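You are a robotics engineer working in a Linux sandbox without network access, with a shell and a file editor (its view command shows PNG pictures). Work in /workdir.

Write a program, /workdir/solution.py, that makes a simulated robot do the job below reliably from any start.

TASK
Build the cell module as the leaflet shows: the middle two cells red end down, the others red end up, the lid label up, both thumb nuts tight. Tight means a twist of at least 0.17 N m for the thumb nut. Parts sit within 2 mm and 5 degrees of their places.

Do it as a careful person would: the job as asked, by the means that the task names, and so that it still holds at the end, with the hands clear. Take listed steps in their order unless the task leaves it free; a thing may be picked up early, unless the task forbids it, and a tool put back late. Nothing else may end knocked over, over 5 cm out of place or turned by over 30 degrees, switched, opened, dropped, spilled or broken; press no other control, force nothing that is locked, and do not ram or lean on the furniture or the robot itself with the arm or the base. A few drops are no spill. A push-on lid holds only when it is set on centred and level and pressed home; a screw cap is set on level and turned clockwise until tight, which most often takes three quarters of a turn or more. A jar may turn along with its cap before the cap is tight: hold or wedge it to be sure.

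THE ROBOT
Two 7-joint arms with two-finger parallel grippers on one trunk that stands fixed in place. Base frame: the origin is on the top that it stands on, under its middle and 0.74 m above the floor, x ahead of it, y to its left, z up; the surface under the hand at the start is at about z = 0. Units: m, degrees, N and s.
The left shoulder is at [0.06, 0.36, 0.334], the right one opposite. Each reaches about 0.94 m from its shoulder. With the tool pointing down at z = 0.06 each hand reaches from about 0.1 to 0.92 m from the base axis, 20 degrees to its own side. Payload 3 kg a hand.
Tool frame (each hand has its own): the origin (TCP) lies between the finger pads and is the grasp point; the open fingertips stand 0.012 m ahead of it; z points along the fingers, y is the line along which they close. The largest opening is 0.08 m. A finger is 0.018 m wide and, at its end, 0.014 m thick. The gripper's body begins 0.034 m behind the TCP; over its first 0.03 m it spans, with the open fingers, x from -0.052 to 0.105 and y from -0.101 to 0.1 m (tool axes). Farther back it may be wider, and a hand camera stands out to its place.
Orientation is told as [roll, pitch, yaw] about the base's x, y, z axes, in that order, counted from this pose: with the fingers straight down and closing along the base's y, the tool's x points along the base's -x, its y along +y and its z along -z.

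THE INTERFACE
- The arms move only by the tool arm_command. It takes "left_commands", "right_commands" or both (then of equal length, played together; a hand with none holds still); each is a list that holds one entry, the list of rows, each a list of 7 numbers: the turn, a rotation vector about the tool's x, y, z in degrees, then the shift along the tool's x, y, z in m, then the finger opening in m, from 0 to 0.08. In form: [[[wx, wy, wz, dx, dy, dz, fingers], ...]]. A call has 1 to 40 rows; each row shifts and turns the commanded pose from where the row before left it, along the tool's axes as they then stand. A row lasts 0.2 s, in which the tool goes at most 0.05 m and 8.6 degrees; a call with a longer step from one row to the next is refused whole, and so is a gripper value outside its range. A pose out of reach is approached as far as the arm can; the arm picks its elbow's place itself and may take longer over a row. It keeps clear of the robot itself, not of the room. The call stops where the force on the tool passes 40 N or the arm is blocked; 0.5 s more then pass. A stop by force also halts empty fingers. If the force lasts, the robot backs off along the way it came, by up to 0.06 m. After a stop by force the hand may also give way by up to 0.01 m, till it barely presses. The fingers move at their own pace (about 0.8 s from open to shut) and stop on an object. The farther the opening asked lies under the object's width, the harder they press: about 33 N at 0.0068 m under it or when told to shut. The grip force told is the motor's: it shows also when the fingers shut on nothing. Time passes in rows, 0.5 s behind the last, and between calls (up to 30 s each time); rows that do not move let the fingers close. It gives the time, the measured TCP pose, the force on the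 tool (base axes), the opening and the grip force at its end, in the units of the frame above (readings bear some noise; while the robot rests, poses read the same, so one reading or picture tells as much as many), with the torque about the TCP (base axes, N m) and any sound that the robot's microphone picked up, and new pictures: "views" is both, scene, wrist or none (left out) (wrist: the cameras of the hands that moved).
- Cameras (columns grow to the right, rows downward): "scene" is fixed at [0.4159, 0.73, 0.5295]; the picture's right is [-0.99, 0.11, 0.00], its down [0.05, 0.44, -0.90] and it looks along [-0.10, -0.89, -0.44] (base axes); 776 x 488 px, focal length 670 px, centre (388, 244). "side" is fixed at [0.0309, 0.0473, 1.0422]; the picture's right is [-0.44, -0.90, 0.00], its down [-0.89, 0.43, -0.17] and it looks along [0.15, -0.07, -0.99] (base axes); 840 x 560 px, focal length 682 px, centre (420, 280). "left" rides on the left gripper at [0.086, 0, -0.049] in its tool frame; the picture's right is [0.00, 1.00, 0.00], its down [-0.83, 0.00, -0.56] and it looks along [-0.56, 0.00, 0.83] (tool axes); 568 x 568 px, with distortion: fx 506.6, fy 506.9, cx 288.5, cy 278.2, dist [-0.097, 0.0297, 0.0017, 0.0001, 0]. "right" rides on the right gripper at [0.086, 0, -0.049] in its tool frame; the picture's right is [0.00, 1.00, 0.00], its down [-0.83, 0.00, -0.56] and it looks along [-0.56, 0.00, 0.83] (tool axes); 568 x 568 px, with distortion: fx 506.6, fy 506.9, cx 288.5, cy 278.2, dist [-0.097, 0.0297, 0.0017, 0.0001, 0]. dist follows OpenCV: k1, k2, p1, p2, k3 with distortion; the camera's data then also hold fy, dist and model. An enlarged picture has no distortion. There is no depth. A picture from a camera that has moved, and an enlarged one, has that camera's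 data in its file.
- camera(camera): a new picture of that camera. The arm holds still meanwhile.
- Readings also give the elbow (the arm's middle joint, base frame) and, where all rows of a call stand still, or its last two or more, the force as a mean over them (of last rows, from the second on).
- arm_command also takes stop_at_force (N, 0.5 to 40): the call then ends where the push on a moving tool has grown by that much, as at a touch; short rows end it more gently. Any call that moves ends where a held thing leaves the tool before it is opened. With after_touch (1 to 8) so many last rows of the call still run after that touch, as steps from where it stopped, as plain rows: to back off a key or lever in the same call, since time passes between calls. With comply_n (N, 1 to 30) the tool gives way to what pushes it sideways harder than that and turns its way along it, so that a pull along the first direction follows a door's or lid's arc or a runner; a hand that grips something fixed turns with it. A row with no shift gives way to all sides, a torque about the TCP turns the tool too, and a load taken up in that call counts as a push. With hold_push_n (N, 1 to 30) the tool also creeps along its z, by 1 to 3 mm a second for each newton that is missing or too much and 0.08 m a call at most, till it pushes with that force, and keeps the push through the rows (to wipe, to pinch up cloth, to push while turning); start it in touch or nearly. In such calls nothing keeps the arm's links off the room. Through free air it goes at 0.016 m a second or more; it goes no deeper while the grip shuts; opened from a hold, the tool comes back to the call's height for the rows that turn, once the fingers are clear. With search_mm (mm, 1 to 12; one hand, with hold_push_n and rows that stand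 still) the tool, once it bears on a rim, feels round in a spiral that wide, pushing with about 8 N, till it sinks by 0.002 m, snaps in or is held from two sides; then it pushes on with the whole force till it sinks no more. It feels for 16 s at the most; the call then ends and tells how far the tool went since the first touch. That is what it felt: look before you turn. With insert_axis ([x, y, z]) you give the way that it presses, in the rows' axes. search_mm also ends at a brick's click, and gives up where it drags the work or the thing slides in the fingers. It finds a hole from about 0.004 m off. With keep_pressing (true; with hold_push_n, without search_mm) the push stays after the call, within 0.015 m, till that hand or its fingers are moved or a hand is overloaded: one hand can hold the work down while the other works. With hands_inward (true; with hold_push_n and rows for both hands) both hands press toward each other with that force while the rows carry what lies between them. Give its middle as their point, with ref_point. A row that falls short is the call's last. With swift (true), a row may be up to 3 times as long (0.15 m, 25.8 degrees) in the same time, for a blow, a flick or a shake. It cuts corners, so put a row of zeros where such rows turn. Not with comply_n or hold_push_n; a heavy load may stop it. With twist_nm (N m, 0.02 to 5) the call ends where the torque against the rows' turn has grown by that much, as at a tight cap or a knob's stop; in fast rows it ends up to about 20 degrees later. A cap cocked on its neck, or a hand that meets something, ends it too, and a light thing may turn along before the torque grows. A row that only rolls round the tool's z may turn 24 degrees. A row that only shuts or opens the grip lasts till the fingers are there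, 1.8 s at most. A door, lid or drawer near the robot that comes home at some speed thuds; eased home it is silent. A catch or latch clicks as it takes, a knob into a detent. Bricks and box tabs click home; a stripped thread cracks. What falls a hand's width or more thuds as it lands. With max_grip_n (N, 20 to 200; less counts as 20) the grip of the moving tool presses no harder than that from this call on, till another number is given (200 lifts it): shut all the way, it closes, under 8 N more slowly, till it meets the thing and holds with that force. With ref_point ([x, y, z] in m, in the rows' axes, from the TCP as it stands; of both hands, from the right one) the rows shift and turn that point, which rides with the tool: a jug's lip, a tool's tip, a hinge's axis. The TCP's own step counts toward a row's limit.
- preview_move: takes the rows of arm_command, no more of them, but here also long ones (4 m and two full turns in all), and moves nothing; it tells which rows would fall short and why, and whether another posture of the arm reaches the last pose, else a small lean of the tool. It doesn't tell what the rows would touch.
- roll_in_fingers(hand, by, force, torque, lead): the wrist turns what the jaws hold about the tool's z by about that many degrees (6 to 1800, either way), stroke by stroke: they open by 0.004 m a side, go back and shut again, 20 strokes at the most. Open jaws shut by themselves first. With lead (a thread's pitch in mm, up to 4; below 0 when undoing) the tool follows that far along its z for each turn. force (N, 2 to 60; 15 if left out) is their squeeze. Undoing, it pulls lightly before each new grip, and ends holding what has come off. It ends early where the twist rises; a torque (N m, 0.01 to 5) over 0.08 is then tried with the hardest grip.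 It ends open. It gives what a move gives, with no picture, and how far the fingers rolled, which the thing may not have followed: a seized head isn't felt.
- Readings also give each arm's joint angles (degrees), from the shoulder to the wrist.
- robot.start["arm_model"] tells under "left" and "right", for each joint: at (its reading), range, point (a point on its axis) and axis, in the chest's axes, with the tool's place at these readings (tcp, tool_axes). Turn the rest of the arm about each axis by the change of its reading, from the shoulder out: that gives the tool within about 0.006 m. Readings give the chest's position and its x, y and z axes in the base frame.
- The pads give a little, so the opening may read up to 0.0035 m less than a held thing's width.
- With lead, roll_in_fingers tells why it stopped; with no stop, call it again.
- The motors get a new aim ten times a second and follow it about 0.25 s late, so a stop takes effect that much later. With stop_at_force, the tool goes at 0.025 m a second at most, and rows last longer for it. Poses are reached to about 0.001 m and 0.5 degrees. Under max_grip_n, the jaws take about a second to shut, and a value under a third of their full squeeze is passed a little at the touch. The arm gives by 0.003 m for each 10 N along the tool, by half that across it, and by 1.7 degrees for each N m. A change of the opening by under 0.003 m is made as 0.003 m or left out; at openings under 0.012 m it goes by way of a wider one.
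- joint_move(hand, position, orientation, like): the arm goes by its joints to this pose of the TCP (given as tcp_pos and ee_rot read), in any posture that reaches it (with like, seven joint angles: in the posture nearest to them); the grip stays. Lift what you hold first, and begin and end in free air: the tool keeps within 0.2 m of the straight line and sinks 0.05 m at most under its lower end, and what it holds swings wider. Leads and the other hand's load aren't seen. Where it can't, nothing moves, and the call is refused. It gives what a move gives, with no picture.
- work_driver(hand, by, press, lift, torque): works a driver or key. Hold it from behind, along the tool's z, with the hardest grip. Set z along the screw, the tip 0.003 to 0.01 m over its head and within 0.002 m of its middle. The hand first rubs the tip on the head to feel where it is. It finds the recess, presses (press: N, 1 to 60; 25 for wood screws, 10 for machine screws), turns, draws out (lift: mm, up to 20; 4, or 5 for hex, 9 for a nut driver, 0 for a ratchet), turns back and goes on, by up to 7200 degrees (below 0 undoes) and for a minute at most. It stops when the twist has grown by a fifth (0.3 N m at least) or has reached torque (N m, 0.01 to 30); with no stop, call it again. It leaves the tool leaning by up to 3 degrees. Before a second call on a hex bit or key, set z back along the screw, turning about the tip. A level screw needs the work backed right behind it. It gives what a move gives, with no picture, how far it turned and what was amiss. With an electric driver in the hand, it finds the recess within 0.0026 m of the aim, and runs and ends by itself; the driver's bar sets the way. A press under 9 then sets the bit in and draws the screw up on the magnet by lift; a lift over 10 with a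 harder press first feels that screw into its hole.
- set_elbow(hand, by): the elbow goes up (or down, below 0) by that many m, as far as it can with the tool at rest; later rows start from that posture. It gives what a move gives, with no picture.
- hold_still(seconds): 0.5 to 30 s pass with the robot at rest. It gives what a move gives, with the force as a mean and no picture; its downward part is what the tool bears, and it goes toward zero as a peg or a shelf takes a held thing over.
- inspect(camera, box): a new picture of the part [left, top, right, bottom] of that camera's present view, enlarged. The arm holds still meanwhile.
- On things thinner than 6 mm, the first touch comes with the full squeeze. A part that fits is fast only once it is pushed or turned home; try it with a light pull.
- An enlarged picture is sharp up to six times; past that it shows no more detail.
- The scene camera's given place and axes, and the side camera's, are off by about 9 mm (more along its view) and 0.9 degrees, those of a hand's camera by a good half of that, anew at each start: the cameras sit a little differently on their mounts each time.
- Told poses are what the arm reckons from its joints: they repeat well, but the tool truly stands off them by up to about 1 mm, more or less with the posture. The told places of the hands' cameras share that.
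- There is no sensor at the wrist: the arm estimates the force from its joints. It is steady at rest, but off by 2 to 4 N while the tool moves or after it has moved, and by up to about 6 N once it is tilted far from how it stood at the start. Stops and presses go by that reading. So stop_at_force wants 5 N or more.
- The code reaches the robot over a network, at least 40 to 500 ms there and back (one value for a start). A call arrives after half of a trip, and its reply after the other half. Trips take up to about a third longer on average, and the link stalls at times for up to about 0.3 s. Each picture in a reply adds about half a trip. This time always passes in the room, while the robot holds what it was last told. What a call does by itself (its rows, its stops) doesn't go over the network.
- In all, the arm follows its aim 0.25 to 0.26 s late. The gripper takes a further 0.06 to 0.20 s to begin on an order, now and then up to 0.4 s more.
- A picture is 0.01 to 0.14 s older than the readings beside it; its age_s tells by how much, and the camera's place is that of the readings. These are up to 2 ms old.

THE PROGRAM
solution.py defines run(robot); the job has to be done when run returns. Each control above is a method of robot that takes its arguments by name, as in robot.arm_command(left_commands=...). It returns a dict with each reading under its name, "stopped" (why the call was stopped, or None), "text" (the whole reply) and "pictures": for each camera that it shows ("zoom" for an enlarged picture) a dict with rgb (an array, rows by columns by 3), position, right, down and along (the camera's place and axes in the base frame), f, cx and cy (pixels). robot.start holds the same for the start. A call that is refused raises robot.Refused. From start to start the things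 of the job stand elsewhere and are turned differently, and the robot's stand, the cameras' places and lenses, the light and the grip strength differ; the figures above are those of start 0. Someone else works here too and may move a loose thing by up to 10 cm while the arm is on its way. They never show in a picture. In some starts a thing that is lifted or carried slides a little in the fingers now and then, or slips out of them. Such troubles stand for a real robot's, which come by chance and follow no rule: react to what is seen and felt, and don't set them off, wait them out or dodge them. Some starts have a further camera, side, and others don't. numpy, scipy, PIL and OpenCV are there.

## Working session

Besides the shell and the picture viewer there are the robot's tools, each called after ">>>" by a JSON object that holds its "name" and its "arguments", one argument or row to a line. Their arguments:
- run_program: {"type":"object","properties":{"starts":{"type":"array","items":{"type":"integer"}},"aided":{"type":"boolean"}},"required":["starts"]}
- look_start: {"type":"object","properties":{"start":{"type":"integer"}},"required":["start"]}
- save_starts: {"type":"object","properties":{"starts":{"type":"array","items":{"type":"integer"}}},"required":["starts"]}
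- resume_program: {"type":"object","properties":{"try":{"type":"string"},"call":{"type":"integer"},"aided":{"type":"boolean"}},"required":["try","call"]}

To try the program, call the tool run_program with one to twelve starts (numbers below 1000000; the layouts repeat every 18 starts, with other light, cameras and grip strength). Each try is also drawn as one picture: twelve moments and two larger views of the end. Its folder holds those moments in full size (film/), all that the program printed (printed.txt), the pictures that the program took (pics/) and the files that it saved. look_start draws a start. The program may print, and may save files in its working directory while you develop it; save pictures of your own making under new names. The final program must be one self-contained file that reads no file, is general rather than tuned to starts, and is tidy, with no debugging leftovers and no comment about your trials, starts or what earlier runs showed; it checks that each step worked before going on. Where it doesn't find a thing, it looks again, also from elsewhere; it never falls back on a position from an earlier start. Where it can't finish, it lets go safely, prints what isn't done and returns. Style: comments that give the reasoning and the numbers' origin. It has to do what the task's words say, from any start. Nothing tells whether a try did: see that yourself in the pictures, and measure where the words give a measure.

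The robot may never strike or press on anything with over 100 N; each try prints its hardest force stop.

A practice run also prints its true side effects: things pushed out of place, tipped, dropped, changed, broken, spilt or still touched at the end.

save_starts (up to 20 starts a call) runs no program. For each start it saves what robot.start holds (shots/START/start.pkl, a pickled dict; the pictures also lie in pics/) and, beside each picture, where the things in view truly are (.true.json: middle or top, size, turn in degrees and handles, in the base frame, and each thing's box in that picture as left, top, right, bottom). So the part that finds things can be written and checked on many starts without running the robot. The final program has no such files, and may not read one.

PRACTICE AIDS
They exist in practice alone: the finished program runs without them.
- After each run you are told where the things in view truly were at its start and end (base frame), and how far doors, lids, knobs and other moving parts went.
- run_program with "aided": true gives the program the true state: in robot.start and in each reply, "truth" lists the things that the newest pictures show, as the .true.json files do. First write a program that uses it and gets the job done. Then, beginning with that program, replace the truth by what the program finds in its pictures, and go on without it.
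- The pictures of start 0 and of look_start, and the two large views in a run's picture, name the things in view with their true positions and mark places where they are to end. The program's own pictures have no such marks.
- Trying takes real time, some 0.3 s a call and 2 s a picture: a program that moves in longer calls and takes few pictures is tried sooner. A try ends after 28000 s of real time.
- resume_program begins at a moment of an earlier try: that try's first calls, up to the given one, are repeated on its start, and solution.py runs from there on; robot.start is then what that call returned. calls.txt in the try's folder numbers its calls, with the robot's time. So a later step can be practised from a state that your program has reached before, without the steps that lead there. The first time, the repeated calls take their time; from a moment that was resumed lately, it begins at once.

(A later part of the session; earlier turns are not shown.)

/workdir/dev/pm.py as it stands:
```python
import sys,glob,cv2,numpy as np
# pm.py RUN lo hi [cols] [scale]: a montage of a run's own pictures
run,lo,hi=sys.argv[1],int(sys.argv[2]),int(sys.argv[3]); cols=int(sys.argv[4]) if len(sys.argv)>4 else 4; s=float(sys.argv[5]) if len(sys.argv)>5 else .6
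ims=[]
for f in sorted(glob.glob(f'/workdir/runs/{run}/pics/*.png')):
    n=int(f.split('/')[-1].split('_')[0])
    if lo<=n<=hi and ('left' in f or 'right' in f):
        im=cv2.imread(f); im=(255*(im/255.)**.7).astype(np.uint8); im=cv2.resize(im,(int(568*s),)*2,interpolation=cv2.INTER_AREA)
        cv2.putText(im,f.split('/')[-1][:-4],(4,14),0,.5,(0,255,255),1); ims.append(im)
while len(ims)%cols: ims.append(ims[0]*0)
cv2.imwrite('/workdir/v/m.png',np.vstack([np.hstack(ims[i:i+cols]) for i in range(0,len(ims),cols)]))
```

```bash
cd /workdir && cat src/p2_parts.py
```

```text
# ---------------------------------------------------------------- the parts' shapes

WOOD, GREEN, RED, ORANGE, BRASS, GREY, ANY = range(7)      # grey takes in black, white and steel
MM = 0.001
FLIP = turn(0, np.pi)


class Kind:
    """A part's shape in its own frame. The builders take mm, as measured in calibrated close-ups.

    width: what the fingers close on.
    bodies: boxes and upright cylinders, as centre, half sizes, whether round, and colour.
    edges: points on its edges, as place, tangent, outward way, and how squarely that must face the eye.
    rods: upright cylinders whose outlines make further edges, as x, y, radius, low and high.
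    """

    def __init__(self, name, colour=ANY, width=0.0, is_round=False):
        self.name, self.colour, self.width, self.is_round = name, colour, width * MM, is_round
        self.bodies, self.edges, self.rods = np.zeros((0, 8)), np.zeros((0, 11)), []
        self.held = self

    def in_fingers(self):
        """A copy to draw the edges on that count while it is held. A round outline mirrors what is near,
        and so misleads as to the distance."""
        self.held = copy.copy(self)
        self.held.edges, self.held.rods = np.zeros((0, 11)), []
        return self.held

    def add(self, bodies):
        self.bodies = np.vstack([self.bodies, bodies])
        centres, halves = self.bodies[:, :3], self.bodies[:, 3:6]
        self.corners = np.array(list(itertools.product(*zip((centres - halves).min(0), (centres + halves).max(0)))))
        self.radius = np.linalg.norm(self.corners, axis=1).max()

    def body(self, x, y, length, width, low, high, colour, is_round=False):
        sizes = np.array([x, y, (low + high) / 2, length / 2, width / 2, (high - low) / 2]) * MM
        self.add([[*sizes, is_round, colour]])

    def barrel(self, x, y, radius, low, high, colour):
        self.body(x, y, 2 * radius, 2 * radius, low, high, colour, True)

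    def line(self, a, b):
        a, b = np.array([a, b], float) * MM
        count = int(np.linalg.norm(b - a) / 0.005) + 2
        points = np.linspace(a, b, 2 * count + 1)[1::2]
        self.edges = np.vstack([self.edges, np.c_[points, np.tile([*unit(b - a), 0, 0, 0, -1, 1], (count, 1))]])

    def rectangle(self, x, length, width, *heights):
        corners = np.array([(1, 1), (-1, 1), (-1, -1), (1, -1)]) * (length / 2, width / 2) + (x, 0)
        for a, b in zip(corners, np.roll(corners, 1, 0)):
            for z in heights:
                self.line((*a, z), (*b, z))
            if np.ptp(heights) > 20:
                self.line((*a, min(heights)), (*a, max(heights)))

    def ring(self, x, y, radius, z, facing=(-1, 1)):
        count = 12 if radius < 6 else 24
        axes = turn(2, np.arange(count) * 2 * np.pi / count)
        points = ((x, y, z) + radius * axes[..., 0]) * MM
        self.edges = np.vstack([self.edges, np.c_[points, axes[..., 1], axes[..., 0], np.tile(facing, (count, 1))]])

    def rod(self, x, y, radius, low, high):
        self.rods.append(np.array([x, y, radius, low, high]) * MM)

    def carrying(self, other, seat):
        """This shape with another one on it. A slab hides most of it, and so lends it edges and colour."""
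        both = copy.copy(self)
        both.held = both
        both.add(np.c_[apply(seat, other.bodies[:, :3]), other.bodies[:, 3:]])
        if not other.is_round:
            both.edges = np.vstack([self.edges, np.c_[apply(seat, other.edges[:, :3]), other.edges[:, 3:]]])
            both.colour, both.width = other.colour, other.width
        return both


POST_X = (-49, 49)
POCKETS = [(x, y) for x in (0, -25, 25) for y in (-12.5, 12.5)]      # the middle two come first
HOLES = [(x, y) for x in (-50, 0, 50) for y in (-25, 25)]            # of the block that cells come in


def make_case():
    kind = Kind("case", GREY, 10.8)
    kind.body(0, 0, 116, 54, 0, 43.5, GREY)
    kind.rectangle(0, 116, 54, 0, 43.5)
    for x, y in POCKETS:
        kind.ring(x, y, 11.55, 43.5)      # the outer edge of a pocket's bevelled mouth
    for x in POST_X:
        kind.barrel(x, 0, 5.4, 43.5, 73.5, GREY)
        kind.barrel(x, 0, 3, 73.5, 102.5, GREY)
        kind.rod(x, 0, 5.4, 46, 72)
        kind.rod(x, 0, 3, 79, 100)
        kind.ring(x, 0, 2, 102.5)
    return kind


def make_slab(name, colour, height, marks):
    kind = Kind(name, colour, 54)
    kind.body(0, 0, 116, 54, 0, height, colour)
    kind.rectangle(0, 116, 54, 0, height)
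    for x in POST_X:
        kind.ring(x, 0, 3.5, height)
    for x, length, width in marks:
        kind.body(x, 0, length, width, height - 1, height + 0.1, GREY)
        kind.rectangle(x, length, width, height)
    return kind


def make_cell():
    """Its origin is its middle and z points to the red end."""
    kind = Kind("cell", GREEN, 21, True)
    kind.barrel(0, 0, 10.5, -33.8, 27, GREEN)
    kind.barrel(0, 0, 10.5, 27, 33.8, RED)
    kind.barrel(0, 0, 4, 33, 35, ANY)
    kind.barrel(0, 0, 8.5, -35, -33, GREY)
    kind.rod(0, 0, 10.5, -31, 31)
    kind.ring(0, 0, 4, 35)
    kind.ring(0, 0, 8.5, -35)
    kind.ring(0, 0, 10.5, 27, (0.2, 1))
    for z in (-33.5, 33.5):
        kind.ring(0, 0, 10.5, z, (-1, 0))
    held = kind.in_fingers()
    for radius, z in ((10.5, -33.6), (10.5, 27), (10.5, 33.5), (8.5, -35), (4, 35)):
        held.ring(0, 0, radius, z, (0 if radius > 10 else -1, 1))
    return kind


def make_nut():
    """A knurled wheel on a hub."""
    kind = Kind("nut", BRASS, 24.4, True)
    kind.barrel(0, 0, 12.2, 3, 13, BRASS)
    kind.barrel(0, 0, 7.2, 0, 3, BRASS)
    kind.barrel(0, 0, 3.8, -0.1, 13.1, ANY)
    kind.ring(0, 0, 3.8, 13)
    kind.ring(0, 0, 12.2, 12.3)
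    kind.ring(0, 0, 11.7, 2.9, (0.2, 1))
    held = kind.in_fingers()
    held.ring(0, 0, 3.8, 13)
    held.ring(0, 0, 11.6, 13)
    held.ring(0, 0, 11.6, 3.5, (0.2, 1))
    for shape in (kind, held):
        shape.ring(0, 0, 3.8, 0)
        shape.ring(0, 0, 7, 0)
    return kind


def make_block():
    kind = Kind("block", WOOD)
    kind.body(0, 0, 150, 96, 0, 24, WOOD)
    kind.rectangle(0, 150, 96, 0, 24)
    for x, y in HOLES:
        kind.ring(x, y, 12.5, 24)
    return kind


def make_fingers(opening):
    kind = Kind("fingers")
    for side in (-1, 1):
        kind.body(0, side * (opening / MM / 2 + 15), 20, 30, -34, 12.5, ANY)
    return kind


CASE, CELL, NUT, BLOCK = make_case(), make_cell(), make_nut(), make_block()
PLATE = make_slab("plate", ORANGE, 8, [(x, 16, 44) for x in (-25, 0, 25)])
LID = make_slab("lid", GREY, 12, [(0, 66, 40)])
SLABS = (PLATE, LID)


@dataclass(eq=False)
class Thing:
    kind: Kind
    frame: np.ndarray
    error: float = 1.0       # how far off its place may be
    trust: float = 0.0       # grows with each picture that bears it out

    @property
    def place(self):
        return self.frame[:3, 3]

    def at(self, frame):
        return Thing(self.kind, frame)

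    def seen_from(self, tool):
        return self.at(inv(tool) @ self.frame)

    def distance(self, points):
        """From points to its surface, less a margin for how well its place is known."""
        out = np.linalg.norm(points - self.place, axis=1) - self.kind.radius
        near, bodies = out < 0.09, self.kind.bodies[:, None]
        own = np.abs((points[near] - self.place) @ self.frame[:3, :3] - bodies[..., :3])
        own[..., :2] = np.where(bodies[..., 6:7] > 0, np.hypot(own[..., :1], own[..., 1:2]) * (1, 0), own[..., :2])
        out[near] = np.linalg.norm(np.maximum(own - bodies[..., 3:6], 0), axis=2).min(0)
        return out - min(self.error, 0.008) / 2

    def cast(self, eye, rays, grow=0.0):
        """How far each ray goes till it meets this thing (inf if it never does), and the colour there."""
        bodies, axes = self.kind.bodies, self.frame[:3, :3]
        start = (eye - self.place) @ axes - bodies[:, None, :3]
        ways, half = rays @ axes + 1e-9, bodies[:, None, 3:6] + grow
        a, b = (-half - start) / ways, (half - start) / ways
        near, far = np.minimum(a, b).max(-1), np.maximum(a, b).min(-1)
        level = (ways[:, :2] ** 2).sum(-1)
        middle = -(start[..., :2] * ways[:, :2]).sum(-1) / level
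        span = np.sqrt(np.maximum(0, middle ** 2 - ((start[..., :2] ** 2).sum(-1) - half[..., 0] ** 2) / level))
        span = np.where(bodies[:, 6:7] > 0, span, np.inf)
        near, far = np.maximum(near, middle - span), np.minimum(far, middle + span)
        near[(near >= far) | (far < 0)] = np.inf
        return near.min(0), bodies[near.argmin(0), 7].astype(int)

    def outline(self, eye):
        """Points on the edges that face the eye, and their tangents, in the thing's own frame."""
        eye, edges = (eye - self.place) @ self.frame[:3, :3], self.kind.edges
        facing = (unit(eye - edges[:, :3]) * edges[:, 6:9]).sum(1)
        out = [edges[(facing >= edges[:, 9]) & (facing <= edges[:, 10]), :6]]
        for x, y, radius, low, high in self.kind.rods:
            way = eye[:2] - (x, y)
            if np.hypot(*way) > 2.5 * radius:
                for side in (-1, 1):
                    angle = np.arctan2(way[1], way[0]) + side * np.arccos(radius / np.hypot(*way))
                    foot = (x + radius * np.cos(angle), y + radius * np.sin(angle))
                    out.append([(*foot, z, *UP) for z in np.arange(low, high + 1e-6, 0.003)])
        out = np.vstack(out)
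        return out[:, :3], out[:, 3:]
```

```bash
cd /workdir && sed -n 1,255p src/p3_vision.py
```

```text
# ---------------------------------------------------------------- pictures

# Where a hand's camera should sit in the tool frame; the true mount is fitted as a correction to it.
MOUNT = pose((0.086, 0, -0.0488), Rotation.from_euler("xyz", [-34.2, 0, 90], degrees=True).as_matrix())
MOUNT_SPREAD = np.array([0.005] * 3 + [0.7 * DEG] * 3)
RESTING = np.array([0.005, 0.005, 0.0003, 1e-4, 1e-4, 5 * DEG])      # a resting thing only slides and spins


class Lens:
    """What is learnt about one hand's camera: its mount and the colour that it gives the table."""

    def __init__(self, picture):
        self.fix, self.wood = np.zeros(6), None
        self.matrix = np.array([[picture["f"], 0, picture["cx"]], [0, picture["fy"], picture["cy"]], [0, 0, 1]])
        self.dist = np.array(picture["dist"], float)
        self.size = np.array(picture["rgb"].shape[1::-1])

    def balance(self, views):
        """Takes the table's colour from views that show mostly table: the commonest warm tone."""
        tones = np.log(np.vstack([view.smooth[::6, ::6].reshape(-1, 3) for view in views]) + 4)
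        tones = tones[(tones[:, 0] - tones[:, 2] > 0.25) & (tones[:, 1] > 4)]
        for _ in range(3):
            self.wood = np.median(tones, 0)
            tones = tones[np.ptp(tones - self.wood, axis=1) < 0.12]


class View:
    def __init__(self, picture, tool, opening, lens):
        self.lens, self.rgb = lens, picture["rgb"]
        # The picture's axes are told more finely than the tool's.
        axes = Rotation.from_matrix(np.stack([picture[k] for k in ("right", "down", "along")], 1)).as_matrix()
        self.tool = pose(tool[:3, 3], axes @ MOUNT[:3, :3].T)
        self.fingers = Thing(make_fingers(opening), self.tool)
        self.smooth = cv2.GaussianBlur(self.rgb.astype(np.float32), (0, 0), 0.8)
        self.aim()

    @cached_property
    def colours(self):
        """Each pixel's colour class. Hues are log ratios against the table's, so light and cast drop out.

        The borders run midway between the clouds that the parts' pixels make in that plane, where
        plain grey lies at (-0.18, 0.28) and the table, lit or in shadow, at (0, 0).
        """
        tones = np.log(self.smooth + 4) - self.lens.wood
        red, blue, light = tones[..., 0] - tones[..., 1], tones[..., 2] - tones[..., 1], tones[..., :2].mean(2)
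        aside, cool = red + 0.65 * blue, blue - red
        rules = {ANY: self.smooth[..., :2].min(2) > 245,      # glare on metal
                 RED: aside > 0.35,
                 GREEN: (aside < -0.22) & (red < -0.28),
                 ORANGE: (red > 0.18 - 0.18 * blue) & (blue < -0.1),
                 BRASS: (blue < -0.3 - 1.5 * red) & (blue < -0.1),
                 GREY: (cool > 0.16) | (cool > -0.15) & (light < -1.25)}
        # In the darkest places the hue is mere grain.
        return np.where(light < -2.1, GREY, np.select(list(rules.values()), list(rules), WOOD)).astype(np.uint8)

    def aim(self):
        self.camera = self.tool @ MOUNT @ nudge(self.lens.fix)
        self.eye = self.camera[:3, 3]

    def project(self, points, camera=None):
        camera = self.camera if camera is None else camera
        seen = (points - camera[:3, 3]) @ camera[:3, :3]
        x, y = np.moveaxis(np.clip(seen[..., :2] / np.maximum(seen[..., 2:], 1e-3), -1, 1), -1, 0)
        k1, k2, p1, p2, k3 = self.lens.dist
        r = x * x + y * y
        gain = 1 + r * (k1 + r * (k2 + r * k3))
        bent = np.stack([x * gain + 2 * p1 * x * y + p2 * (r + 2 * x * x),
                         y * gain + p1 * (r + 2 * y * y) + 2 * p2 * x * y], -1)
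        return bent * np.diag(self.lens.matrix)[:2] + self.lens.matrix[:2, 2]

    def shows(self, pixels, border=0):
        return ((pixels >= border) & (pixels <= self.lens.size - 1 - border)).all(-1)

    def rays(self, pixels):
        flat = cv2.undistortPoints(np.reshape(pixels, (-1, 1, 2)).astype(float), self.lens.matrix, self.lens.dist)
        return unit(np.c_[flat[:, 0], np.ones(len(flat))]) @ self.camera[:3, :3].T

    def scale(self, point):
        """Pixels to the metre at a point."""
        return self.lens.matrix[0, 0] / max(0.02, (point - self.eye) @ self.camera[:3, 2])

    def ground(self, pixels, height):
        """Where the rays through these pixels come down to a height."""
        rays = self.rays(pixels)
        return self.eye + rays * ((height - self.eye[2]) / np.minimum(rays[..., 2:], -0.05))

    def depth(self, rays, things, grow=0.0):
        """How far each ray goes till it meets a finger or one of the things."""
        out = np.full(len(rays), np.inf)
        for thing in [self.fingers, *things]:
            way, reach = thing.place - self.eye, thing.kind.radius + grow
            near = way @ way - (rays @ way) ** 2 < reach ** 2
            if near.any():
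                out[near] = np.minimum(out[near], thing.cast(self.eye, rays[near], grow)[0])
        return out

    def find_edges(self, thing, others, reach):
        """Looks within reach pixels across each visible edge of a thing for the sharpest change of colour.

        Gives the edge points in the thing's frame, their normals in the picture, the pixels found,
        and how many points were looked for.
        """
        own, tangents = thing.outline(self.eye)
        points = apply(thing.frame, own)
        pixels, ways = self.project(points), points - self.eye
        along = unit(self.project(apply(thing.frame, own + 1e-4 * tangents)) - pixels)
        # A bevel's inner edge lies up to 2.5 mm deep in its body, which has no bevels.
        front = np.minimum(thing.cast(self.eye, unit(ways))[0] + 0.0025, self.depth(unit(ways), others, 0.001) + 0.001)
        keep = self.shows(pixels, reach + 3) & (front > np.linalg.norm(ways, axis=1))
        own, pixels, along = own[keep], pixels[keep], along[keep]
        normals = along[:, ::-1] * (1, -1)
        # Two edges that run side by side within 3 pixels blur into one.
        gaps = pixels[:, None] - pixels
        twins = ((np.abs(along @ along.T) > 0.95) & (np.abs((gaps * normals).sum(-1)) < 3)
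                 & (np.abs((gaps * along).sum(-1)) < 8) & (np.abs(own[:, None, 2] - own[:, 2]) > 0.004)
                 & (np.abs(tangents[keep, 2]) < 0.5)).any(1)
        own, pixels, along, normals = own[~twins], pixels[~twins], along[~twins], normals[~twins]
        if not len(own):
            return own, normals, pixels, 0
        steps = np.arange(-reach - 1, reach + 1.01, 0.5)
        profile = 0
        for aside in (-1.5, 0, 1.5):
            at = ((pixels + aside * along)[:, None] + steps[:, None] * normals[:, None]).astype(np.float32)
            profile = profile + cv2.remap(self.smooth, at[..., 0], at[..., 1], cv2.INTER_LINEAR) / 3
        # The grain grows with the root of the brightness, so slopes are measured against that.
        slope = np.linalg.norm(profile[:, 2:] - profile[:, :-2], axis=2) / np.sqrt(profile[:, 1:-1].mean(2) + 10)
        best = (slope[:, 1:-1] * np.exp(-0.5 * (steps[2:-2] / reach) ** 2)).argmax(1)
        a, b, c = (slope[np.arange(len(best)), best + k] for k in range(3))
        found = (b >= a) & (b >= c) & (b > 0.5)
        offset = steps[best + 2] + 0.25 * (a - c) / np.minimum(a - 2 * b + c, -1e-6)
        return own[found], normals[found], (pixels + offset[:, None] * normals)[found], len(own)

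    def shows_hub(self):
        """Whether a nut in the fingers is upside down, however far it may have slid.

        Along spokes from 5.5 to 9 mm out, the brightness of its flat head changes by under 10 %; over
        the hub's edge it changes by 35 % and more.
        """
        spokes = (turn(2, SPINS)[:, None, :, 0] * np.arange(5.5, 9.1, 0.5)[:, None] * MM).reshape(-1, 3)
        places = np.array(list(itertools.product((-1, 0, 1), (-1, 0, 1), range(-1, 11)))) * MM
        pixels = self.project(apply(self.tool @ pose(places), spokes))
        u, v = np.moveaxis(np.clip(pixels.round().astype(int), 0, self.lens.size - 1), -1, 0)
        light = np.log(self.smooth[v, u, :2].mean(-1) + 4).reshape(len(places), len(SPINS), -1)
        return np.percentile(np.ptp(light, axis=2), 85, axis=1).min() > 0.2

    def match(self, thing, others, reach=0.0):
        """Slides a thing level by up to reach, to where the colours in and round its outline agree best."""
        corners = self.project(apply(thing.frame, thing.kind.corners))
        step = max(1, int(np.sqrt(np.ptp(corners, axis=0).prod()) / 26))
        low, high = corners.min(0).astype(int) - 2 * step, corners.max(0).astype(int) + 3 * step
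        grid = np.stack(np.meshgrid(*map(np.arange, low, high, (step, step))), -1)
        pixels = grid.reshape(-1, 2)
        rays = self.rays(pixels)
        depth, colour = thing.cast(self.eye, rays)
        inside = np.isfinite(depth)
        around = cv2.dilate(inside.reshape(grid.shape[:2]).astype(np.uint8), np.ones((5, 5))).ravel() > 0
        if is_upright_cell(thing):      # its foot may be hidden in the block
            inside &= self.eye[2] + np.where(inside, depth, 0) * rays[:, 2] > 0.026
        alike = [other for other in others if other.kind.colour == thing.kind.colour]
        free = (self.shows(pixels) & np.isinf(self.depth(rays, alike, 0.002))
                & ~(self.depth(rays, [other for other in others if other not in alike]) < depth))
        seen, around = inside & free, around & np.isinf(depth) & self.shows(pixels)
        around &= np.isinf(self.depth(rays, [other for other in others if other.kind is not BLOCK], 0.002))
        if seen.sum() < 15:
            return Match(thing, 0, 0, 0)
        span = np.unique(np.round(np.linspace(-1, 1, 15) * reach * self.scale(thing.place)).astype(int))
        shifts = np.stack(np.meshgrid(span, span), -1).reshape(-1, 1, 2)

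        def colours_at(chosen):
            u, v = np.clip(pixels[chosen] + shifts, 0, self.lens.size - 1).T
            return self.colours[v, u]

        # Small patches, such as a cell's end, count for more than their area.
        patches = [seen & (colour == c) for c in range(ANY)]
        shares = [np.isin(colours_at(patch), (c, ANY) if c in (BRASS, GREY) else c).sum(0) / max(1, patch.sum())
                  for c, patch in enumerate(patches)]
        agree = np.average(shares, 0, [np.sqrt(patch.sum()) + 1e-9 for patch in patches])
        outside = colours_at(around)
        score = agree * (1 - (outside == thing.kind.colour).sum(0) / max(20, around.sum()))
        best = (score - 1e-4 * np.abs(shifts).sum((1, 2))).argmax()
        middle = apply(thing.frame, thing.kind.corners).mean(0)
        before, after = self.ground(self.project(middle) + np.array([(0, 0), shifts[best, 0]]), middle[2])
        return Match(thing.at(pose(after - before) @ thing.frame), score[best], seen.sum() / inside.sum(),
                     (outside[:, best] == WOOD).sum() / max(1, around.sum()))


@dataclass
class Match:
    thing: Thing
    score: float             # how well the colours agree, 0 to 1
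    seen: float              # the share of the thing that is in sight
    on_table: float          # the share of its surroundings that looks like table
    support: float = 0.0     # the share of its edges that were found

    @property
    def worth(self):
        return self.support * self.score ** 2


def is_upright_cell(thing):
    return thing.kind is CELL and abs(thing.frame[2, 2]) > 0.9


def spins_freely(thing):
    return thing.kind.is_round and abs(thing.frame[2, 2]) > 0.9


def refine(views, thing, others, spread, reaches=(5, 3, 2), about=None, sightings=None):
    """Fits a thing's pose to its edges. Gives the thing so placed and the share of its edges that fit.

    spread tells how far it is likely to be off, as shifts along the axes of the frame about, and turns
    round them. Given where it seems to be in each view (sightings), the camera's mount is fitted too.
    """
    lens, calibrate = views[0].lens, sightings is not None
    spread = np.r_[spread, MOUNT_SPREAD if calibrate else []]
    x = np.r_[np.zeros(6), lens.fix if calibrate else []]
    about = pose(thing.place) if about is None else about

    def placed(x):
        return about @ nudge(x[:6]) @ inv(about) @ thing.frame

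    def misses(x):
        frame, mount = placed(x), MOUNT @ nudge(x[6:] if calibrate else lens.fix)
        return np.concatenate([((view.project(apply(frame, own), view.tool @ mount) - pixels) * normals).sum(1)
                               for view, (own, normals, pixels, _) in zip(views, edges)])

    for reach in reaches:
        guesses, sightings = sightings or [thing.at(placed(x))] * len(views), None
        edges = [view.find_edges(guess, others, reach) for view, guess in zip(views, guesses)]
        miss = misses(x)
        slopes = np.stack([(misses(x + step) - miss) / 1e-6 for step in 1e-6 * np.eye(len(x))], 1)
        change = np.zeros(len(x))
        for scale in (np.inf, reach / 2, reach / 3, reach / 4, reach / 4):
            weights = 1 / (1 + ((miss + slopes @ change) / scale) ** 2)
            normal = slopes.T * weights @ slopes + np.diag(spread ** -2.0)
            change = -np.linalg.solve(normal, slopes.T @ (weights * miss) + x / spread ** 2)
        x = x + change
        if calibrate:
            lens.fix = x[6:]
            for view in views:
                view.aim()
    support = (np.abs(misses(x)) < 1).sum() / max(10, sum(count for *_, count in edges))
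    return thing.at(placed(x)), support


def fitted(view, guess, others, spread=RESTING, reaches=(5, 3, 2)):
    """Fits a guess to the edges in one view, and tells how well edges and colours then agree."""
    thing, support = refine([view], guess, others, spread, reaches)
    return replace(view.match(thing, others), support=support)


def worthiest(matches):
    return max(matches, key=lambda match: match.worth)
```

```bash
cd /workdir && cat dev/t69b.py; echo ------; cat dev/x_log.py; echo -----; ls runs/045_start318464/pics | grep png | head -40 | tr '\n' ' '; cat runs/045_start318464/pics/$(ls runs/045_start318464/pics | grep json | sed -n 30p)
```

```text
__name__='x'
exec(open('/workdir/dev/mock.py').read())
j,D=from_run('029_start69',53)
arm=j.rig.arms['right']
P=j.choose.planner('right',D[53]['q']['left'])
a=D[52]['q']['right']; b=np.array([-10, 16, 87, -152, -33, 149, -119])*DEG
at=finger_spheres(.0314)
r=P.route(a,b,at); _p(np.round(np.array(r)/DEG))
for u,w in zip(r,r[1:]):
  for q in np.linspace(u,w,9):
    c,rr,l=arm.spheres(q,at)
    _p(np.round(q/DEG).astype(int),arm.frames(q)[-1][:3,3],'low %.3f'%(c[l==6][:,2]-rr[l==6]).min(),'case %.3f'%(j.case().distance(c)-rr).min(),'body %.3f'%least_gap(P.body,c[l>=2],rr[l>=2]))
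------


import pickle, time, traceback, functools
_run = run
def run(robot):
    global print
    import builtins; LOGF=open('log.txt','w')
    def print(*a,**k):
        builtins.print(*a,file=LOGF,flush=True)
        if str(a[0]).startswith(('Giving','Not done','The module','CRASH')): builtins.print(*a)
    D = []; t0 = time.process_time(); last = {}
    KINDS={'cell case':'case','battery cell':'cell','thumb nut':'nut','contact plate':'plate','module lid':'lid','cell block':'block'}
    def nm(t): return t.kind.name+('' if not t.kind.is_round else 'U' if t.frame[2,2]>.9 else 'D' if t.frame[2,2]<-.9 else 'L')
    def mm(v): return '('+','.join('%.1f'%(x*1e3) for x in v)+')'
    def log(job,*a): print('[%.0f|%.0f]'%(job.rig.now['clock'],time.process_time()-t0),*a,flush=True)
    def err(t):
        T=[x for x in last.get('truth') or [] if KINDS.get(x['name'])==t.kind.name]
        if not T: return ''
        c=apply(t.frame,(t.kind if t.kind.name!='case' else CASE).corners).mean(0); x=min(T,key=lambda x:np.linalg.norm(c-x['centre']))
        return ' err'+mm(c-x['centre'])+' tilt %s'%x.get('tilt')+('' if t.kind.is_round else ' dyaw %.1f'%((heading(t.frame)/DEG-x['yaw']+90)%180-90))
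    def picture(self,hand):
        self.rest(); r=self.robot.camera(camera=hand); last['truth']=r.get('truth'); p=r['pictures'][hand]
        D.append(dict(h=hand,pic={**p,'rgb':cv2.imencode('.png',p['rgb'])[1]},tool=self.tool(hand),opening=self.width(hand),truth=r.get('truth'),clock=self.now['clock'],q={h:self.joints(h) for h in HANDS},tag='pan' if len(D)<10 else ''))
        return p
    Rig.picture=picture
    def wrap(cls,name,before=None,after=None):
        f=getattr(cls,name)
        def g(self,*a,**k):
            if before: before(self,*a,**k)
            r=f(self,*a,**k)
            if after: after(self,r,*a,**k)
            return r
        setattr(cls,name,g)
    def snap_state(j,hand):
        last['job']=j
        last['state']=dict(things=[(t.kind.name,t.frame.copy(),t.error,t.trust) for t in j.scene.things],load=j.load and (j.load.kind.name,j.load.frame.copy()),filled=len(j.filled),fix={h:j.lenses[h].fix.copy() for h in HANDS},nb=len(j.scene.kinds[0].bodies))
    wrap(Job,'snap',snap_state,lambda j,r,hand:D[-1].update(last['state']))
    def inv_(j): return ' '.join(sorted('%s(%.0f,%.0f)'%(nm(t),*t.place[:2]*1e3) for t in j.scene.things))
    def st(s):
        w=s.work; return '%s yaw %.0f lean %.0f%s q%s'%(s.hand,(heading(w)/DEG)%360-180,np.arcsin(np.clip(w[2,0],-1,1))/DEG,'' if np.allclose(s.park,PARKS[0]) or s.park.ndim>1 else ' CANDLE',np.round(s.q/DEG).astype(int).tolist())
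    wrap(Job,'survey',None,lambda j,r:log(j,'survey',j.hands,inv_(j),[mm(j.lenses[h].fix[:3]) for h in HANDS]))
    wrap(Job,'take',lambda j,t,s:log(j,'PICK',nm(t),mm(t.place),st(s),'hold',mm(t.seen_from(s.work).place),'#%d'%len(D)),lambda j,r,t,s:VERB and log(j,'  held w',j.rig.width(j.busy),j.rig.now[j.busy+'_grip_force']))
    ct=Job.check_taken
    def ct2(j):
        try: ct(j)
        finally: log(j,'  taken %.2f %.2f %.1f'%(j.taken[0],j.taken[1],j.taken[2]*1e3),'#%d'%(len(D)-1))
    Job.check_taken=ct2
    wrap(Job,'drag',lambda j,t,s,w:log(j,'DRAG',nm(t),mm(w[-1][:2,3]),'%.0f -> %.0f'%(heading(t.frame)/DEG,heading(w[-1])/DEG)))
    wrap(Job,'push',lambda j,t,s,w:log(j,'PUSH',nm(t),mm(t.place),st(s),mm(w[:2,3])))
    wrap(Job,'set_down',lambda j,s:s and log(j,'SET_DOWN',mm(s.work[:3,3]),st(s),'#%d'%len(D)))
    def ld(j,r,v):
        F=j.load.frame; z=F[:3,2]*np.sign(F[2,2]+1e-9)
        if VERB: log(j,'  load',mm(F[:3,3]),'tilt %.1f'%(np.arctan2(z[0],z[2])/DEG),'sup %.2f'%j.load.trust,err(r),'#%d'%(len(D)-1))
    wrap(Job,'see_load',None,ld)
    wrap(Job,'see_case',None,lambda j,r,v,h:VERB and log(j,'  case',mm(r.place[:2]),'%.1f'%(heading(r.frame)/DEG),err(r)))
    wrap(Job,'lower',None,lambda j,r,h,t,w:(VERB or not r) and log(j,'  lower',r,'dz %.1f'%((j.rig.tool(h)[2,3]-t[2,3])*1e3),j.rig.now[h+'_ft_force']))
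    wrap(Job,'sits',None,lambda j,r,s:log(j,'  sits',s.name,r,np.round(np.array(getattr(j,'note',0))*100).astype(int),'#%d'%(len(D)-1)))
    wrap(Job,'observe',None,lambda j,r,p,*a:VERB>1 and log(j,'  observe',mm(p),r is not None,inv_(j)))
    wrap(Job,'tighten',lambda j,s:log(j,'TIGHTEN',s.name,'case %.1f'%(heading(j.case().frame)/DEG)),lambda j,r,s:r and log(j,'  tight','grip %.0f'%j.strength,'sum %.0f'%(s.turned/DEG),rel(j)))
    def rel(j):
        if 'truth' not in j.rig.robot.start: return ''
        r=j.rig.robot.camera(camera=j.busy); T=r.get('truth') or []; c=[t for t in T if t['name']=='cell case' or t['name']=='module lid']
        return 'case %s rel %s'%(c and (c[0]['yaw'],c[0]['centre'][:2]),[(round(t['centre'][2]*1e3,1),(c[0]['yaw']-t['yaw'])%180) for t in T if c and t['name']=='thumb nut' and t['centre'][2]>.09])
    last['rel']=rel
    TZ=[]
    wrap(Job,'wind',lambda *a:TZ.clear(),lambda j,r,h,seat,start,a,press=0,force=0:log(j,'  wind p%.2f g%.0f slide %.1f'%(press,j.strength,j.slide*1e3),'sum %.0f'%(seat.turned/DEG),rel(j) if REL and press else ''))
    wrap(Rig,'play',None,lambda r,res,h,*a,**k:TZ.append(r.now[h+'_torque'][2]))
    wrap(Job,'longest_stroke',None,lambda j,r,s,t:r<s.sweep and log(j,'  stroke %.0f of %.0f'%(r/DEG,s.sweep/DEG)))
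    wrap(Job,'follow_spin',None,lambda j,r,h,s:log(j,'  spin %.1f'%(r/DEG)))
    wrap(Chooser,'winding',None,lambda c,s,*a:s and print('      winding',st(s),'sweep %.0f'%(s.sweep/DEG)))
    def tr(name): return ' '.join('%s t%s'%(mm(x['centre']),x.get('tilt')) for x in last.get('truth') or [] if KINDS.get(x['name'])==name and (x.get('tilt') or 0)%180>2 or name!='cell' and KINDS.get(x['name'])==name)
    def rec(j):
        if j.load and abs(j.rig.width(j.busy)-j.load.kind.width)>.004:
            r=j.rig.robot.camera(camera='scene'); last['truth']=r.get('truth'); log(j,'DROP',j.load.kind.name,'tool',mm(j.rig.tool(j.busy)[:3,3]),'from',mm(j.origin[:3,3]),'now',tr(j.load.kind.name))
    wrap(Job,'recover',lambda j:(j.rig.rest(),rec(j)))
    def snd(r,res,*a,**k):
        x=[l for l in r.now['text'].split('\n') if not l.startswith(('left','right','chest','clock','head','stops so far'))]
        if x or res: print('     ',str(x or res)[:110])
    wrap(Rig,'play',None,snd)
    sw=Rig.swing
    def swing(r,h,path):
        if len(path)>3: print('      path',h,len(path))
        try: sw(r,h,path)
        except Setback as e: print('     ',h,str(e)[:90],np.round(r.joints(h)/DEG).astype(int).tolist(),np.round(path[-1]/DEG).astype(int).tolist()); raise
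    Rig.swing=swing
    try: _run(robot)
    except Exception: print('CRASH',traceback.format_exc()[-300:]); print(traceback.format_exc())
    if 'job' in last: log(last['job'],'end',len(D))
    pickle.dump(D,open('data.pkl','wb'))
VERB=1
REL=1
-----
000_left.png 000_right.png 000_scene.png 000_side.png 009_right.png 012_right.png 016_right.png 020_right.png 024_right.png 032_left.png 037_left.png 042_left.png 046_left.png 051_left.png 057_right.png 061_right.png 064_right.png 068_right.png 073_left.png 077_left.png 080_left.png 084_left.png 092_right.png 101_right.png 106_right.png 115_right.png 120_right.png 128_right.png 139_right.png 142_right.png 145_right.png 150_right.png 157_right.png 160_right.png 166_right.png 170_right.png 176_left.png 182_right.png 188_left.png 193_left.png {"position": [0.4525, 0.0486, 0.2976], "right": [-0.4987, -0.8668, 0.0031], "down": [-0.7147, 0.4132, 0.5643], "along": [-0.4905, 0.2793, -0.8256], "f": 506.6, "cx": 288.5, "cy": 278.2, "fy": 506.9, "dist": [-0.097, 0.0297, 0.0017, 0.0001, 0], "model": "radial", "age_s": 0.039}
```

```bash
cd /workdir && cat dev/mock.py; python3 dev/pm.py 045_start318464 101 170 6 0.42; sed -n '/^class Planner/,/^    def route/p' src/p1_arm.py | head -90
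```

```text
# dry run of the planning on the true layouts: no pictures, the arms teleport
exec(open('/workdir/dev/lib.py').read())
WALL={0:-.62,1:-.62,2:-.62,3:-.62,4:-.67,5:-.62,6:-.58,7:-.75,8:-.62,9:-.66,10:-.53,11:-.62,12:-.68,13:-.65,14:-.62,15:-.62,16:-.63,17:-1.05}
class MRoom:
    def __init__(s,k):
        t=[t for t in truth(k) if t['name']=='leaflet'][0]
        F=pose(t['centre'][:2]+[0],turn(2,(t['yaw']+90)*DEG))@pose((-.0965,0,0),turn(1,30*DEG))
        s.solids=[box((0,-.22,0),(.14,.22,.32),.008,F),box((.68,-3,-1),(3,3,3),.015),box((-3,-3,-1),(3,WALL[k],3),.015),box((-3,.62,-1),(3,3,3),.015)]
        P=np.stack(np.meshgrid(np.arange(0,.68,.01),np.arange(-1.1,.7,.01),[0],indexing='ij'),-1).reshape(-1,3)
        s.points=P[least_gap(s.solids,P[:,None],np.zeros(1))>.05]
class MRig(Rig):
    def __init__(s,st):
        s.arms={h:Arm(h,st) for h in HANDS}; s.q={h:PARKS[0].copy() for h in HANDS}; s.aim={h:s.tool(h) for h in HANDS}; s.opening=dict.fromkeys(HANDS,.08); s.n=0
    def tool(s,h): return s.arms[h].frames(s.q[h])[-1]
    def joints(s,h): return s.q[h]
    def width(s,h): return s.opening[h] or (s.job.load.kind.width if s.job.load else NUT.width)
    def rest(s): pass
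    def reaches(s,h,p): return True

    def play(s,h,poses,**k):
        for p in poses: s.q[h]=s.arms[h].follow(s.q[h][None],p)[0]
        s.aim[h]=p
        if s.arms[h].slack(s.q[h])<0: say('LIMIT')
    def swing(s,h,path):
        s.q[h]=path[-1]; s.aim[h]=s.tool(h); s.n+=len(path)-1
OUT=[]
def say(x): OUT.append(x)
_p=print
def print(x): say('<'+x[:60]+'>')
class MJob(Job):
    def __init__(s,k,edit=None):
        class R: start=start(k)
        Job.__init__(s,R); s.rig=MRig(R.start); s.rig.job=s; s.scene=Scene(s.rig.arms,MRoom(k)); s.choose=Chooser(s.rig,s.scene); s.hands=list(HANDS)
        T=[]
        for t in truth(k):
            if t['name'] in KINDS:
                x=true_thing(t); x.error=.003
                if x.kind is CELL and 60<t['tilt']<120: x.frame=pose(x.place,turn(2,t['yaw']*DEG)@LYING)
                if not any(o.kind is x.kind and np.linalg.norm(o.place-x.place)<.005 for o in T): T.append(x)
        if not any(x.kind is BLOCK for x in T): say('(noblock)')
        s.scene.things=T; s.last_seen['case']=np.array([.25,0,0])
        if edit: edit(s)
    def survey(s): return True
    def check_taken(s): pass
    def look(s,h): return None,None
    def see_case(s,v,h): return s.case()
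    def sits(s,seat):
        if not s.observe(s.case().place+UP*.07,.2,SPINS[::2],np.array([-15,0,20])*DEG) and 0: say('noview')
        return True
    def take(s,t,st):
        w=st.work; lean=round(np.arcsin(np.clip(w[2,0],-1,1))/DEG); off=t.seen_from(w).place[0]*1e3
        say(st.hand[0]+':'+nm(t).replace('cell','')+('/%d'%lean if lean else '')+('@%.0f'%off if t.kind in SLABS and abs(off)>5 else '')); Job.take(s,t,st)
    def drag(s,t,st,w): say('DRAG(%.0f,%.0f,%.0f)'%(*(w[-1]-t.frame)[:2,3]*100,(heading(w[-1])-heading(t.frame))/DEG)); Job.drag(s,t,st,w)
    def push(s,t,st,w): say("PUSH%s(%.0f,%.0f)"%(st.hand[0],*w[:2,3]*100)); Job.push(s,t,st,w)
    def wind(s,h,seat,start,a,press=0,force=0): s.rig.now={h+'_grip_force':30}; Job.wind(s,h,seat,start,a,press); return True
    def follow_spin(s,h,seat): return 0
    def set_down(s,st): say('SET'); Job.set_down(s,st)
_ex=Planner.explore
def ex(s,*a):
    t=time.time(); r=_ex(s,*a); say('x' if r else 'X'); return r
Planner.explore=ex
def go(k,edit=None):
    OUT.clear(); t0=time.time(); j=MJob(k,edit)
    try: j.build(); j.withdraw(); r='OK'
    except GiveUp as e: r='GIVEUP '+str(e)
    _p(k,r,'%.0fs'%(time.time()-t0),'jm',j.rig.n,' '.join(OUT)[-int(sys.argv[2]) if sys.argv[2:] and sys.argv[2].isdigit() else -420:],flush=True); return j
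def from_run(run,idx=-1):
    D,L=replay(run); d=D[idx]; j=MJob(int(run.split('start')[1])%18); j.scene.room=Room([x['v'] for x in D[:10]],D[19]['T']); j.scene.things=d['T']
    j.filled=j.seats[:d['filled']]; j.done=list(j.filled)
    for s in j.filled: s.turned=DOWN
    j.scene.build_up(j.filled); return j,D
if __name__=='__main__':
    for k in eval(sys.argv[1]): go(k)
class Planner:
    """Finds postures and joint paths for one arm while the other one stands still."""

    def __init__(self, arm, other, other_q, furniture, caution):
        # Nothing is known of what is behind the robot, so the arms stay out of there.
        self.arm, self.furniture = arm, [*furniture, box((-3, -3, -1), (-0.3, 3, 3))]
        centres, radii, _ = other.spheres(other_q, finger_spheres(0.08))
        self.other, self.caution = (centres, radii + caution), caution
        self.body = TRUNK + [box((-0.04, 0, 0), (0, 0, 0.1), 0.1, pose(a.foot)) for a in (arm, other)]
        self.body.append(box((0, 0, 0), (0, 0, 0.22), 0.09, pose(other.foot)))

    def room_gap(self, centres, radii, pads, solids):
        return np.minimum(least_gap(self.body, centres, radii) - SELF_PAD - self.caution,
                          least_gap(self.furniture + solids, centres, radii + pads))

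    def other_gap(self, centres, radii):
        nearest = (cdist(centres.reshape(-1, 3), self.other[0]) - self.other[1]).min(1)
        return (nearest.reshape(centres.shape[:-1]) - radii).min(-1) - OTHER_PAD

    def hand_gap(self, tools, at_tool, solids):
        """Room left round the hand alone, which needs no posture to be known."""
        shape = np.vstack([HAND_SPHERES * (*self.arm.mirror[6], 1), at_tool])
        pads = HAND_PAD * (np.arange(len(shape)) < len(HAND_SPHERES))
        centres = apply(tools, shape[:, :3])
        return np.minimum(self.room_gap(centres, shape[:, 3], pads, solids), self.other_gap(centres, shape[:, 3]))

    def gap(self, q, at_tool, solids):
        """Room left round the links and the hand, for each posture; below 0 means too close."""
        centres, radii, link = self.arm.spheres(q, at_tool)
        pads = np.where(link < 6, ARM_PAD, HAND_PAD)
        pads[len(pads) - len(at_tool):] = 0
        moving = link >= 2
        # Links that are three joints apart can meet, and so can the hand and the forearm's thick end.
        thick = np.isin(np.arange(len(link)), np.flatnonzero(link == 4)[:3])
        i, j = np.nonzero((link[:, None] - link >= 3) | (link == 6)[:, None] & thick)
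        to_self = np.linalg.norm(centres[:, i] - centres[:, j], axis=-1) - radii[i] - radii[j] - SELF_PAD
        return np.min([to_self.min(1), self.other_gap(centres, radii),
                       self.room_gap(centres[:, moving], radii[moving], pads[moving], solids)], 0)

    def posture(self, tools, at_tool, solids, near):
        """Cost and posture at the first pose from which the tool can go on through the others.

        The first pose is where a journey ends, so it has to clear all clutter. None if there is none.
        """
        arm = self.arm
        q = arm.solve(tools[0], np.arange(arm.low[6], arm.high[6], 3 * DEG)).reshape(-1, 7)
        # From a wrist that is turned right over, the arm's own control may find no way back.
        q = q[(arm.slack(q) > JOINT_SLACK) & (np.abs(q[:, 4]) < 110 * DEG)]
        if not len(q):
            return None
        chain = [q]
        for tool in tools[1:]:
            chain.append(arm.follow(chain[-1], tool))
        chain = np.stack(chain, 1)
        slack = arm.slack(chain).min(1)
        # The arm is at ease with the elbow over the line from shoulder to wrist, far from its limits.
        cost = (0.5 * np.abs(q[:, 2]) + 0.5 * np.abs(q[:, 4]) + 0.15 * np.abs(q - near).sum(1)
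                + np.maximum(0, 1 - slack / (25 * DEG)) * 1.5 + np.abs(np.diff(chain, axis=1)).max((1, 2), initial=0))
        reached = np.abs(arm.frames(chain[:, -1])[-1] - tools[-1]).max((1, 2)) < 1e-3
        order = [i for i in np.argsort(cost) if slack[i] > JOINT_SLACK and reached[i]]
        for batch in (order[:6], order[6::2]):
            if batch:
                gap = self.gap(chain[batch].reshape(-1, 7), at_tool, solids).reshape(len(batch), -1).min(1)
                aloft = self.gap(q[batch], at_tool, [table(CLUTTER)])
                total = np.where(np.minimum(gap, aloft) >= 0, cost[batch], np.inf)
                if np.isfinite(total.min()):
                    return total.min(), q[batch[total.argmin()]]
        return None

    def route(self, start, goal, at_tool, plain=True):
```

View /workdir/v/m.png

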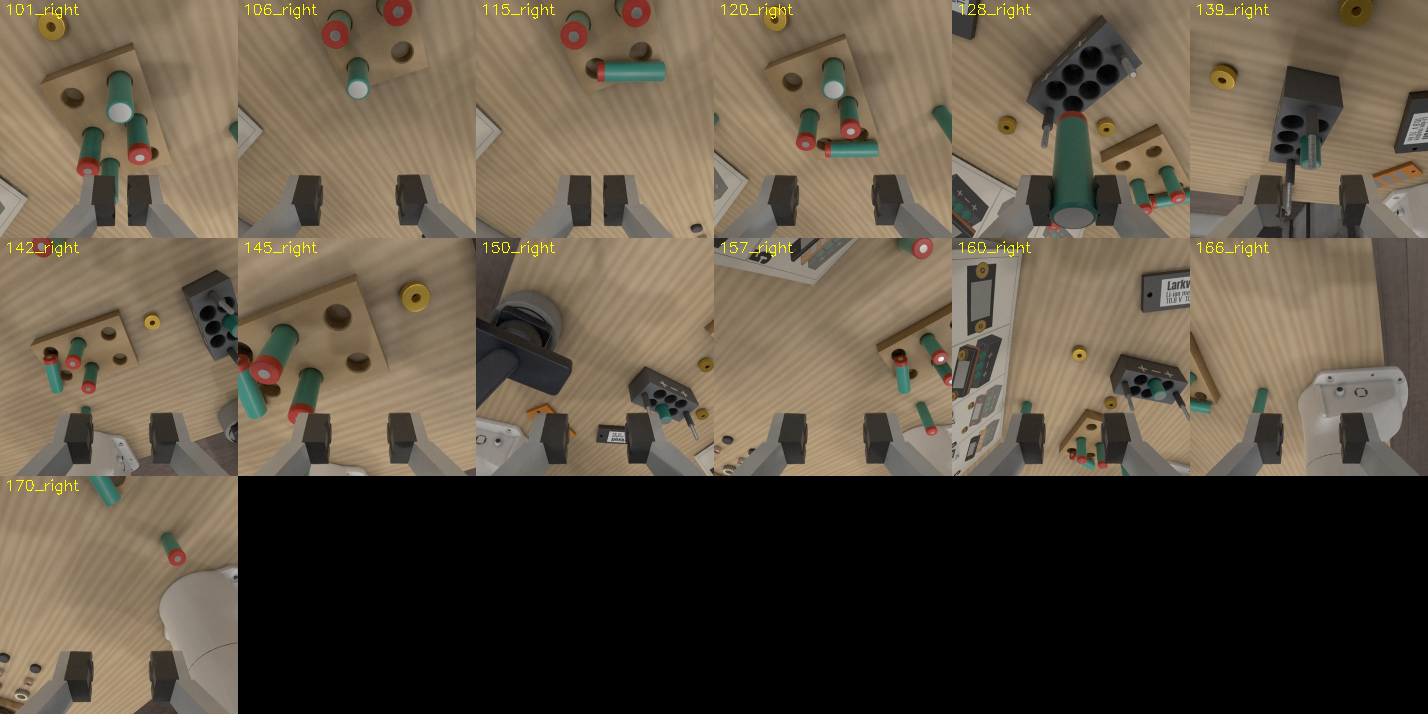

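```bash
cd /workdir && cat dev/lib.py; sed -n '/^def table/,/^class Planner/p' src/p1_arm.py; grep -n "_PAD\b.*=\|^CLUTTER" src/*.py; python3 dev/pm.py 045_start610397 120 200 6 0.42
```

```text
import glob
exec(compile(''.join(open(f).read() for f in sorted(glob.glob('/workdir/src/p*.py'))),'ALL','exec'))
import pickle,json,sys,time
np.set_printoptions(precision=3,suppress=True,linewidth=200)
def start(k): return pickle.load(open(f'/workdir/shots/{k}/start.pkl','rb'))
def truth(k):
    out={}
    for f in glob.glob(f'/workdir/shots/{k}/pics/*.true.json'):
        d=json.load(open(f)); d=d if isinstance(d,list) else d.get('things',d.get('truth'))
        for t in d: out[(t['name'],tuple(t['centre']))]=t
    return list(out.values())
def load(path):
    D=pickle.load(open(path,'rb')); L={}
    for d in D:
        if d['pic']['rgb'].ndim<3: d['pic']['rgb']=cv2.imdecode(d['pic']['rgb'],1)
        if d['h'] not in L: L[d['h']]=Lens(d['pic'])
        d['v']=View(d['pic'],d['tool'],d['opening'],L[d['h']])
    return D,L
KINDS={'cell case':CASE,'battery cell':CELL,'thumb nut':NUT,'contact plate':PLATE,'module lid':LID,'cell block':BLOCK}
def true_thing(t):
    k=KINDS[t['name']]; c=np.array(t['centre'],float); R=turn(2,t['yaw']*DEG)
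    if k is CELL: return Thing(k,pose(c,R@turn(0,t['tilt']*DEG)))
    c[2]=t['foot_top_z'][0]
    return Thing(k,pose(c,R))
def true_things(T): return [true_thing(t) for t in T if t['name'] in KINDS]
def mont(ims,cols=5,s=1.0,name='/workdir/v/m.png'):
    ims=[cv2.resize(np.ascontiguousarray(i),None,fx=s,fy=s,interpolation=cv2.INTER_AREA) for i in ims]
    while len(ims)%cols: ims.append(ims[0]*0)
    cv2.imwrite(name,np.vstack([np.hstack(ims[i:i+cols]) for i in range(0,len(ims),cols)])[:,:,::-1])
def draw(v,things,im=None,s=1,col=(255,255,0)):
    im=cv2.resize((255*(v.rgb/255.)**.7).astype(np.uint8),None,fx=s,fy=s) if im is None else im
    for t in things:
        own,_=t.outline(v.eye); P=apply(t.frame,own); w=P-v.eye
        ok=np.minimum(t.cast(v.eye,unit(w))[0]+.0025,v.depth(unit(w),[o for o in things if o is not t])+.001)>np.linalg.norm(w,axis=1)
        for u in v.project(P[ok]): cv2.circle(im,tuple(np.round((u+.5)*s-.5).astype(int)),1 if s>1 else 0,col,-1)
    return im
PAL=np.array([(200,170,120),(150,90,160),(0,170,0),(255,0,0),(255,130,0),(255,255,0),(0,0,0),(220,220,255),(0,0,255)],np.uint8)
def balanced(path):
    D,L=load(path)
    for h in L: L[h].balance([d['v'] for d in D if d['h']==h and d['tag']=='pan'])
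    return D,L
PAL=np.array([(200,170,120),(0,170,0),(255,0,0),(255,130,0),(255,255,0),(90,90,120),(0,0,255)],np.uint8)
def nm(t): return t.kind.name+('' if t.kind is not CELL else 'U' if t.frame[2,2]>.9 else 'D' if t.frame[2,2]<-.9 else 'L')
def nearest(t,TT):
    c=[o for o in TT if nm(o)==nm(t)]
    o=min(c,key=lambda o:np.linalg.norm(o.place-t.place),default=None)
    return (o,np.linalg.norm(o.place-t.place)) if o else (None,9)
BYNAME={k.name:k for k in (CASE,CELL,NUT,BLOCK,PLATE,LID)}
def assembled(nb):
    k=CASE
    for s in leaflet_seats():
        if len(k.bodies)>=nb: break
        k=k.carrying(s.kind,s.frame)
    return k
def replay(run):
    D,L=balanced(f'/workdir/runs/{run}/data.pkl')
    for h in L: L[h].fix=D[-1]['fix'][h]
    for d in D:
        d['v'].aim(); d['T']=[Thing(assembled(d['nb']) if n=='case' else BYNAME[n],f,e,t) for n,f,e,t in d['things']]
        d['L']=d['load'] and Thing(BYNAME[d['load'][0]],d['load'][1])
    return D,L
def bright(v): return (255*(v.rgb/255.)**.7).astype(np.uint8)
def crop(im,c,r,s=1):
    c=np.clip(np.round(c).astype(int),r,np.array(im.shape[1::-1])//s-r); return im[(c[1]-r)*s:(c[1]+r)*s,(c[0]-r)*s:(c[0]+r)*s]
def table(height=0.0):
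    return box((-3, -3, -1), (3, 3, height))


def least_gap(solids, centres, radii):
    flat = centres.reshape(-1, 3)
    nearest = np.full(len(flat), 1.0)
    for solid in solids:
        nearest = np.minimum(nearest, solid.distance(flat))
    return (nearest.reshape(centres.shape[:-1]) - radii).min(-1)


# The trunk, measured in the pictures: its round foot, the bracket on it, the mast and the head.
TRUNK = [box((-0.02, -0.02, 0), (0.02, 0.02, 0.03), 0.025),
         box((-0.095, -0.03, 0.06), (0.075, 0.03, 0.095)),
         box((0, 0, 0), (0, 0, 0.8), 0.02, pose((0, 0, 0.09), turn(1, -12.3 * DEG))),
         box((-0.22, -0.09, 0.84), (-0.07, 0.09, 1.0))]
CLUTTER = 0.115      # all loose things lie lower: the posts, the tallest, reach 0.1025
# Kept free round the links and round the hand's body; then toward the robot's body and its other arm,
# where the arm's own control would halt or refuse a move.
ARM_PAD, HAND_PAD, SELF_PAD, OTHER_PAD = 0.02, 0.003, 0.008, 0.021
JOINT_SLACK = 3 * DEG
DICE = np.random.default_rng(0)


class Planner:
src/p1_arm.py:173:CLUTTER = 0.115      # all loose things lie lower: the posts, the tallest, reach 0.1025
src/p1_arm.py:176:ARM_PAD, HAND_PAD, SELF_PAD, OTHER_PAD = 0.02, 0.003, 0.008, 0.021
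```

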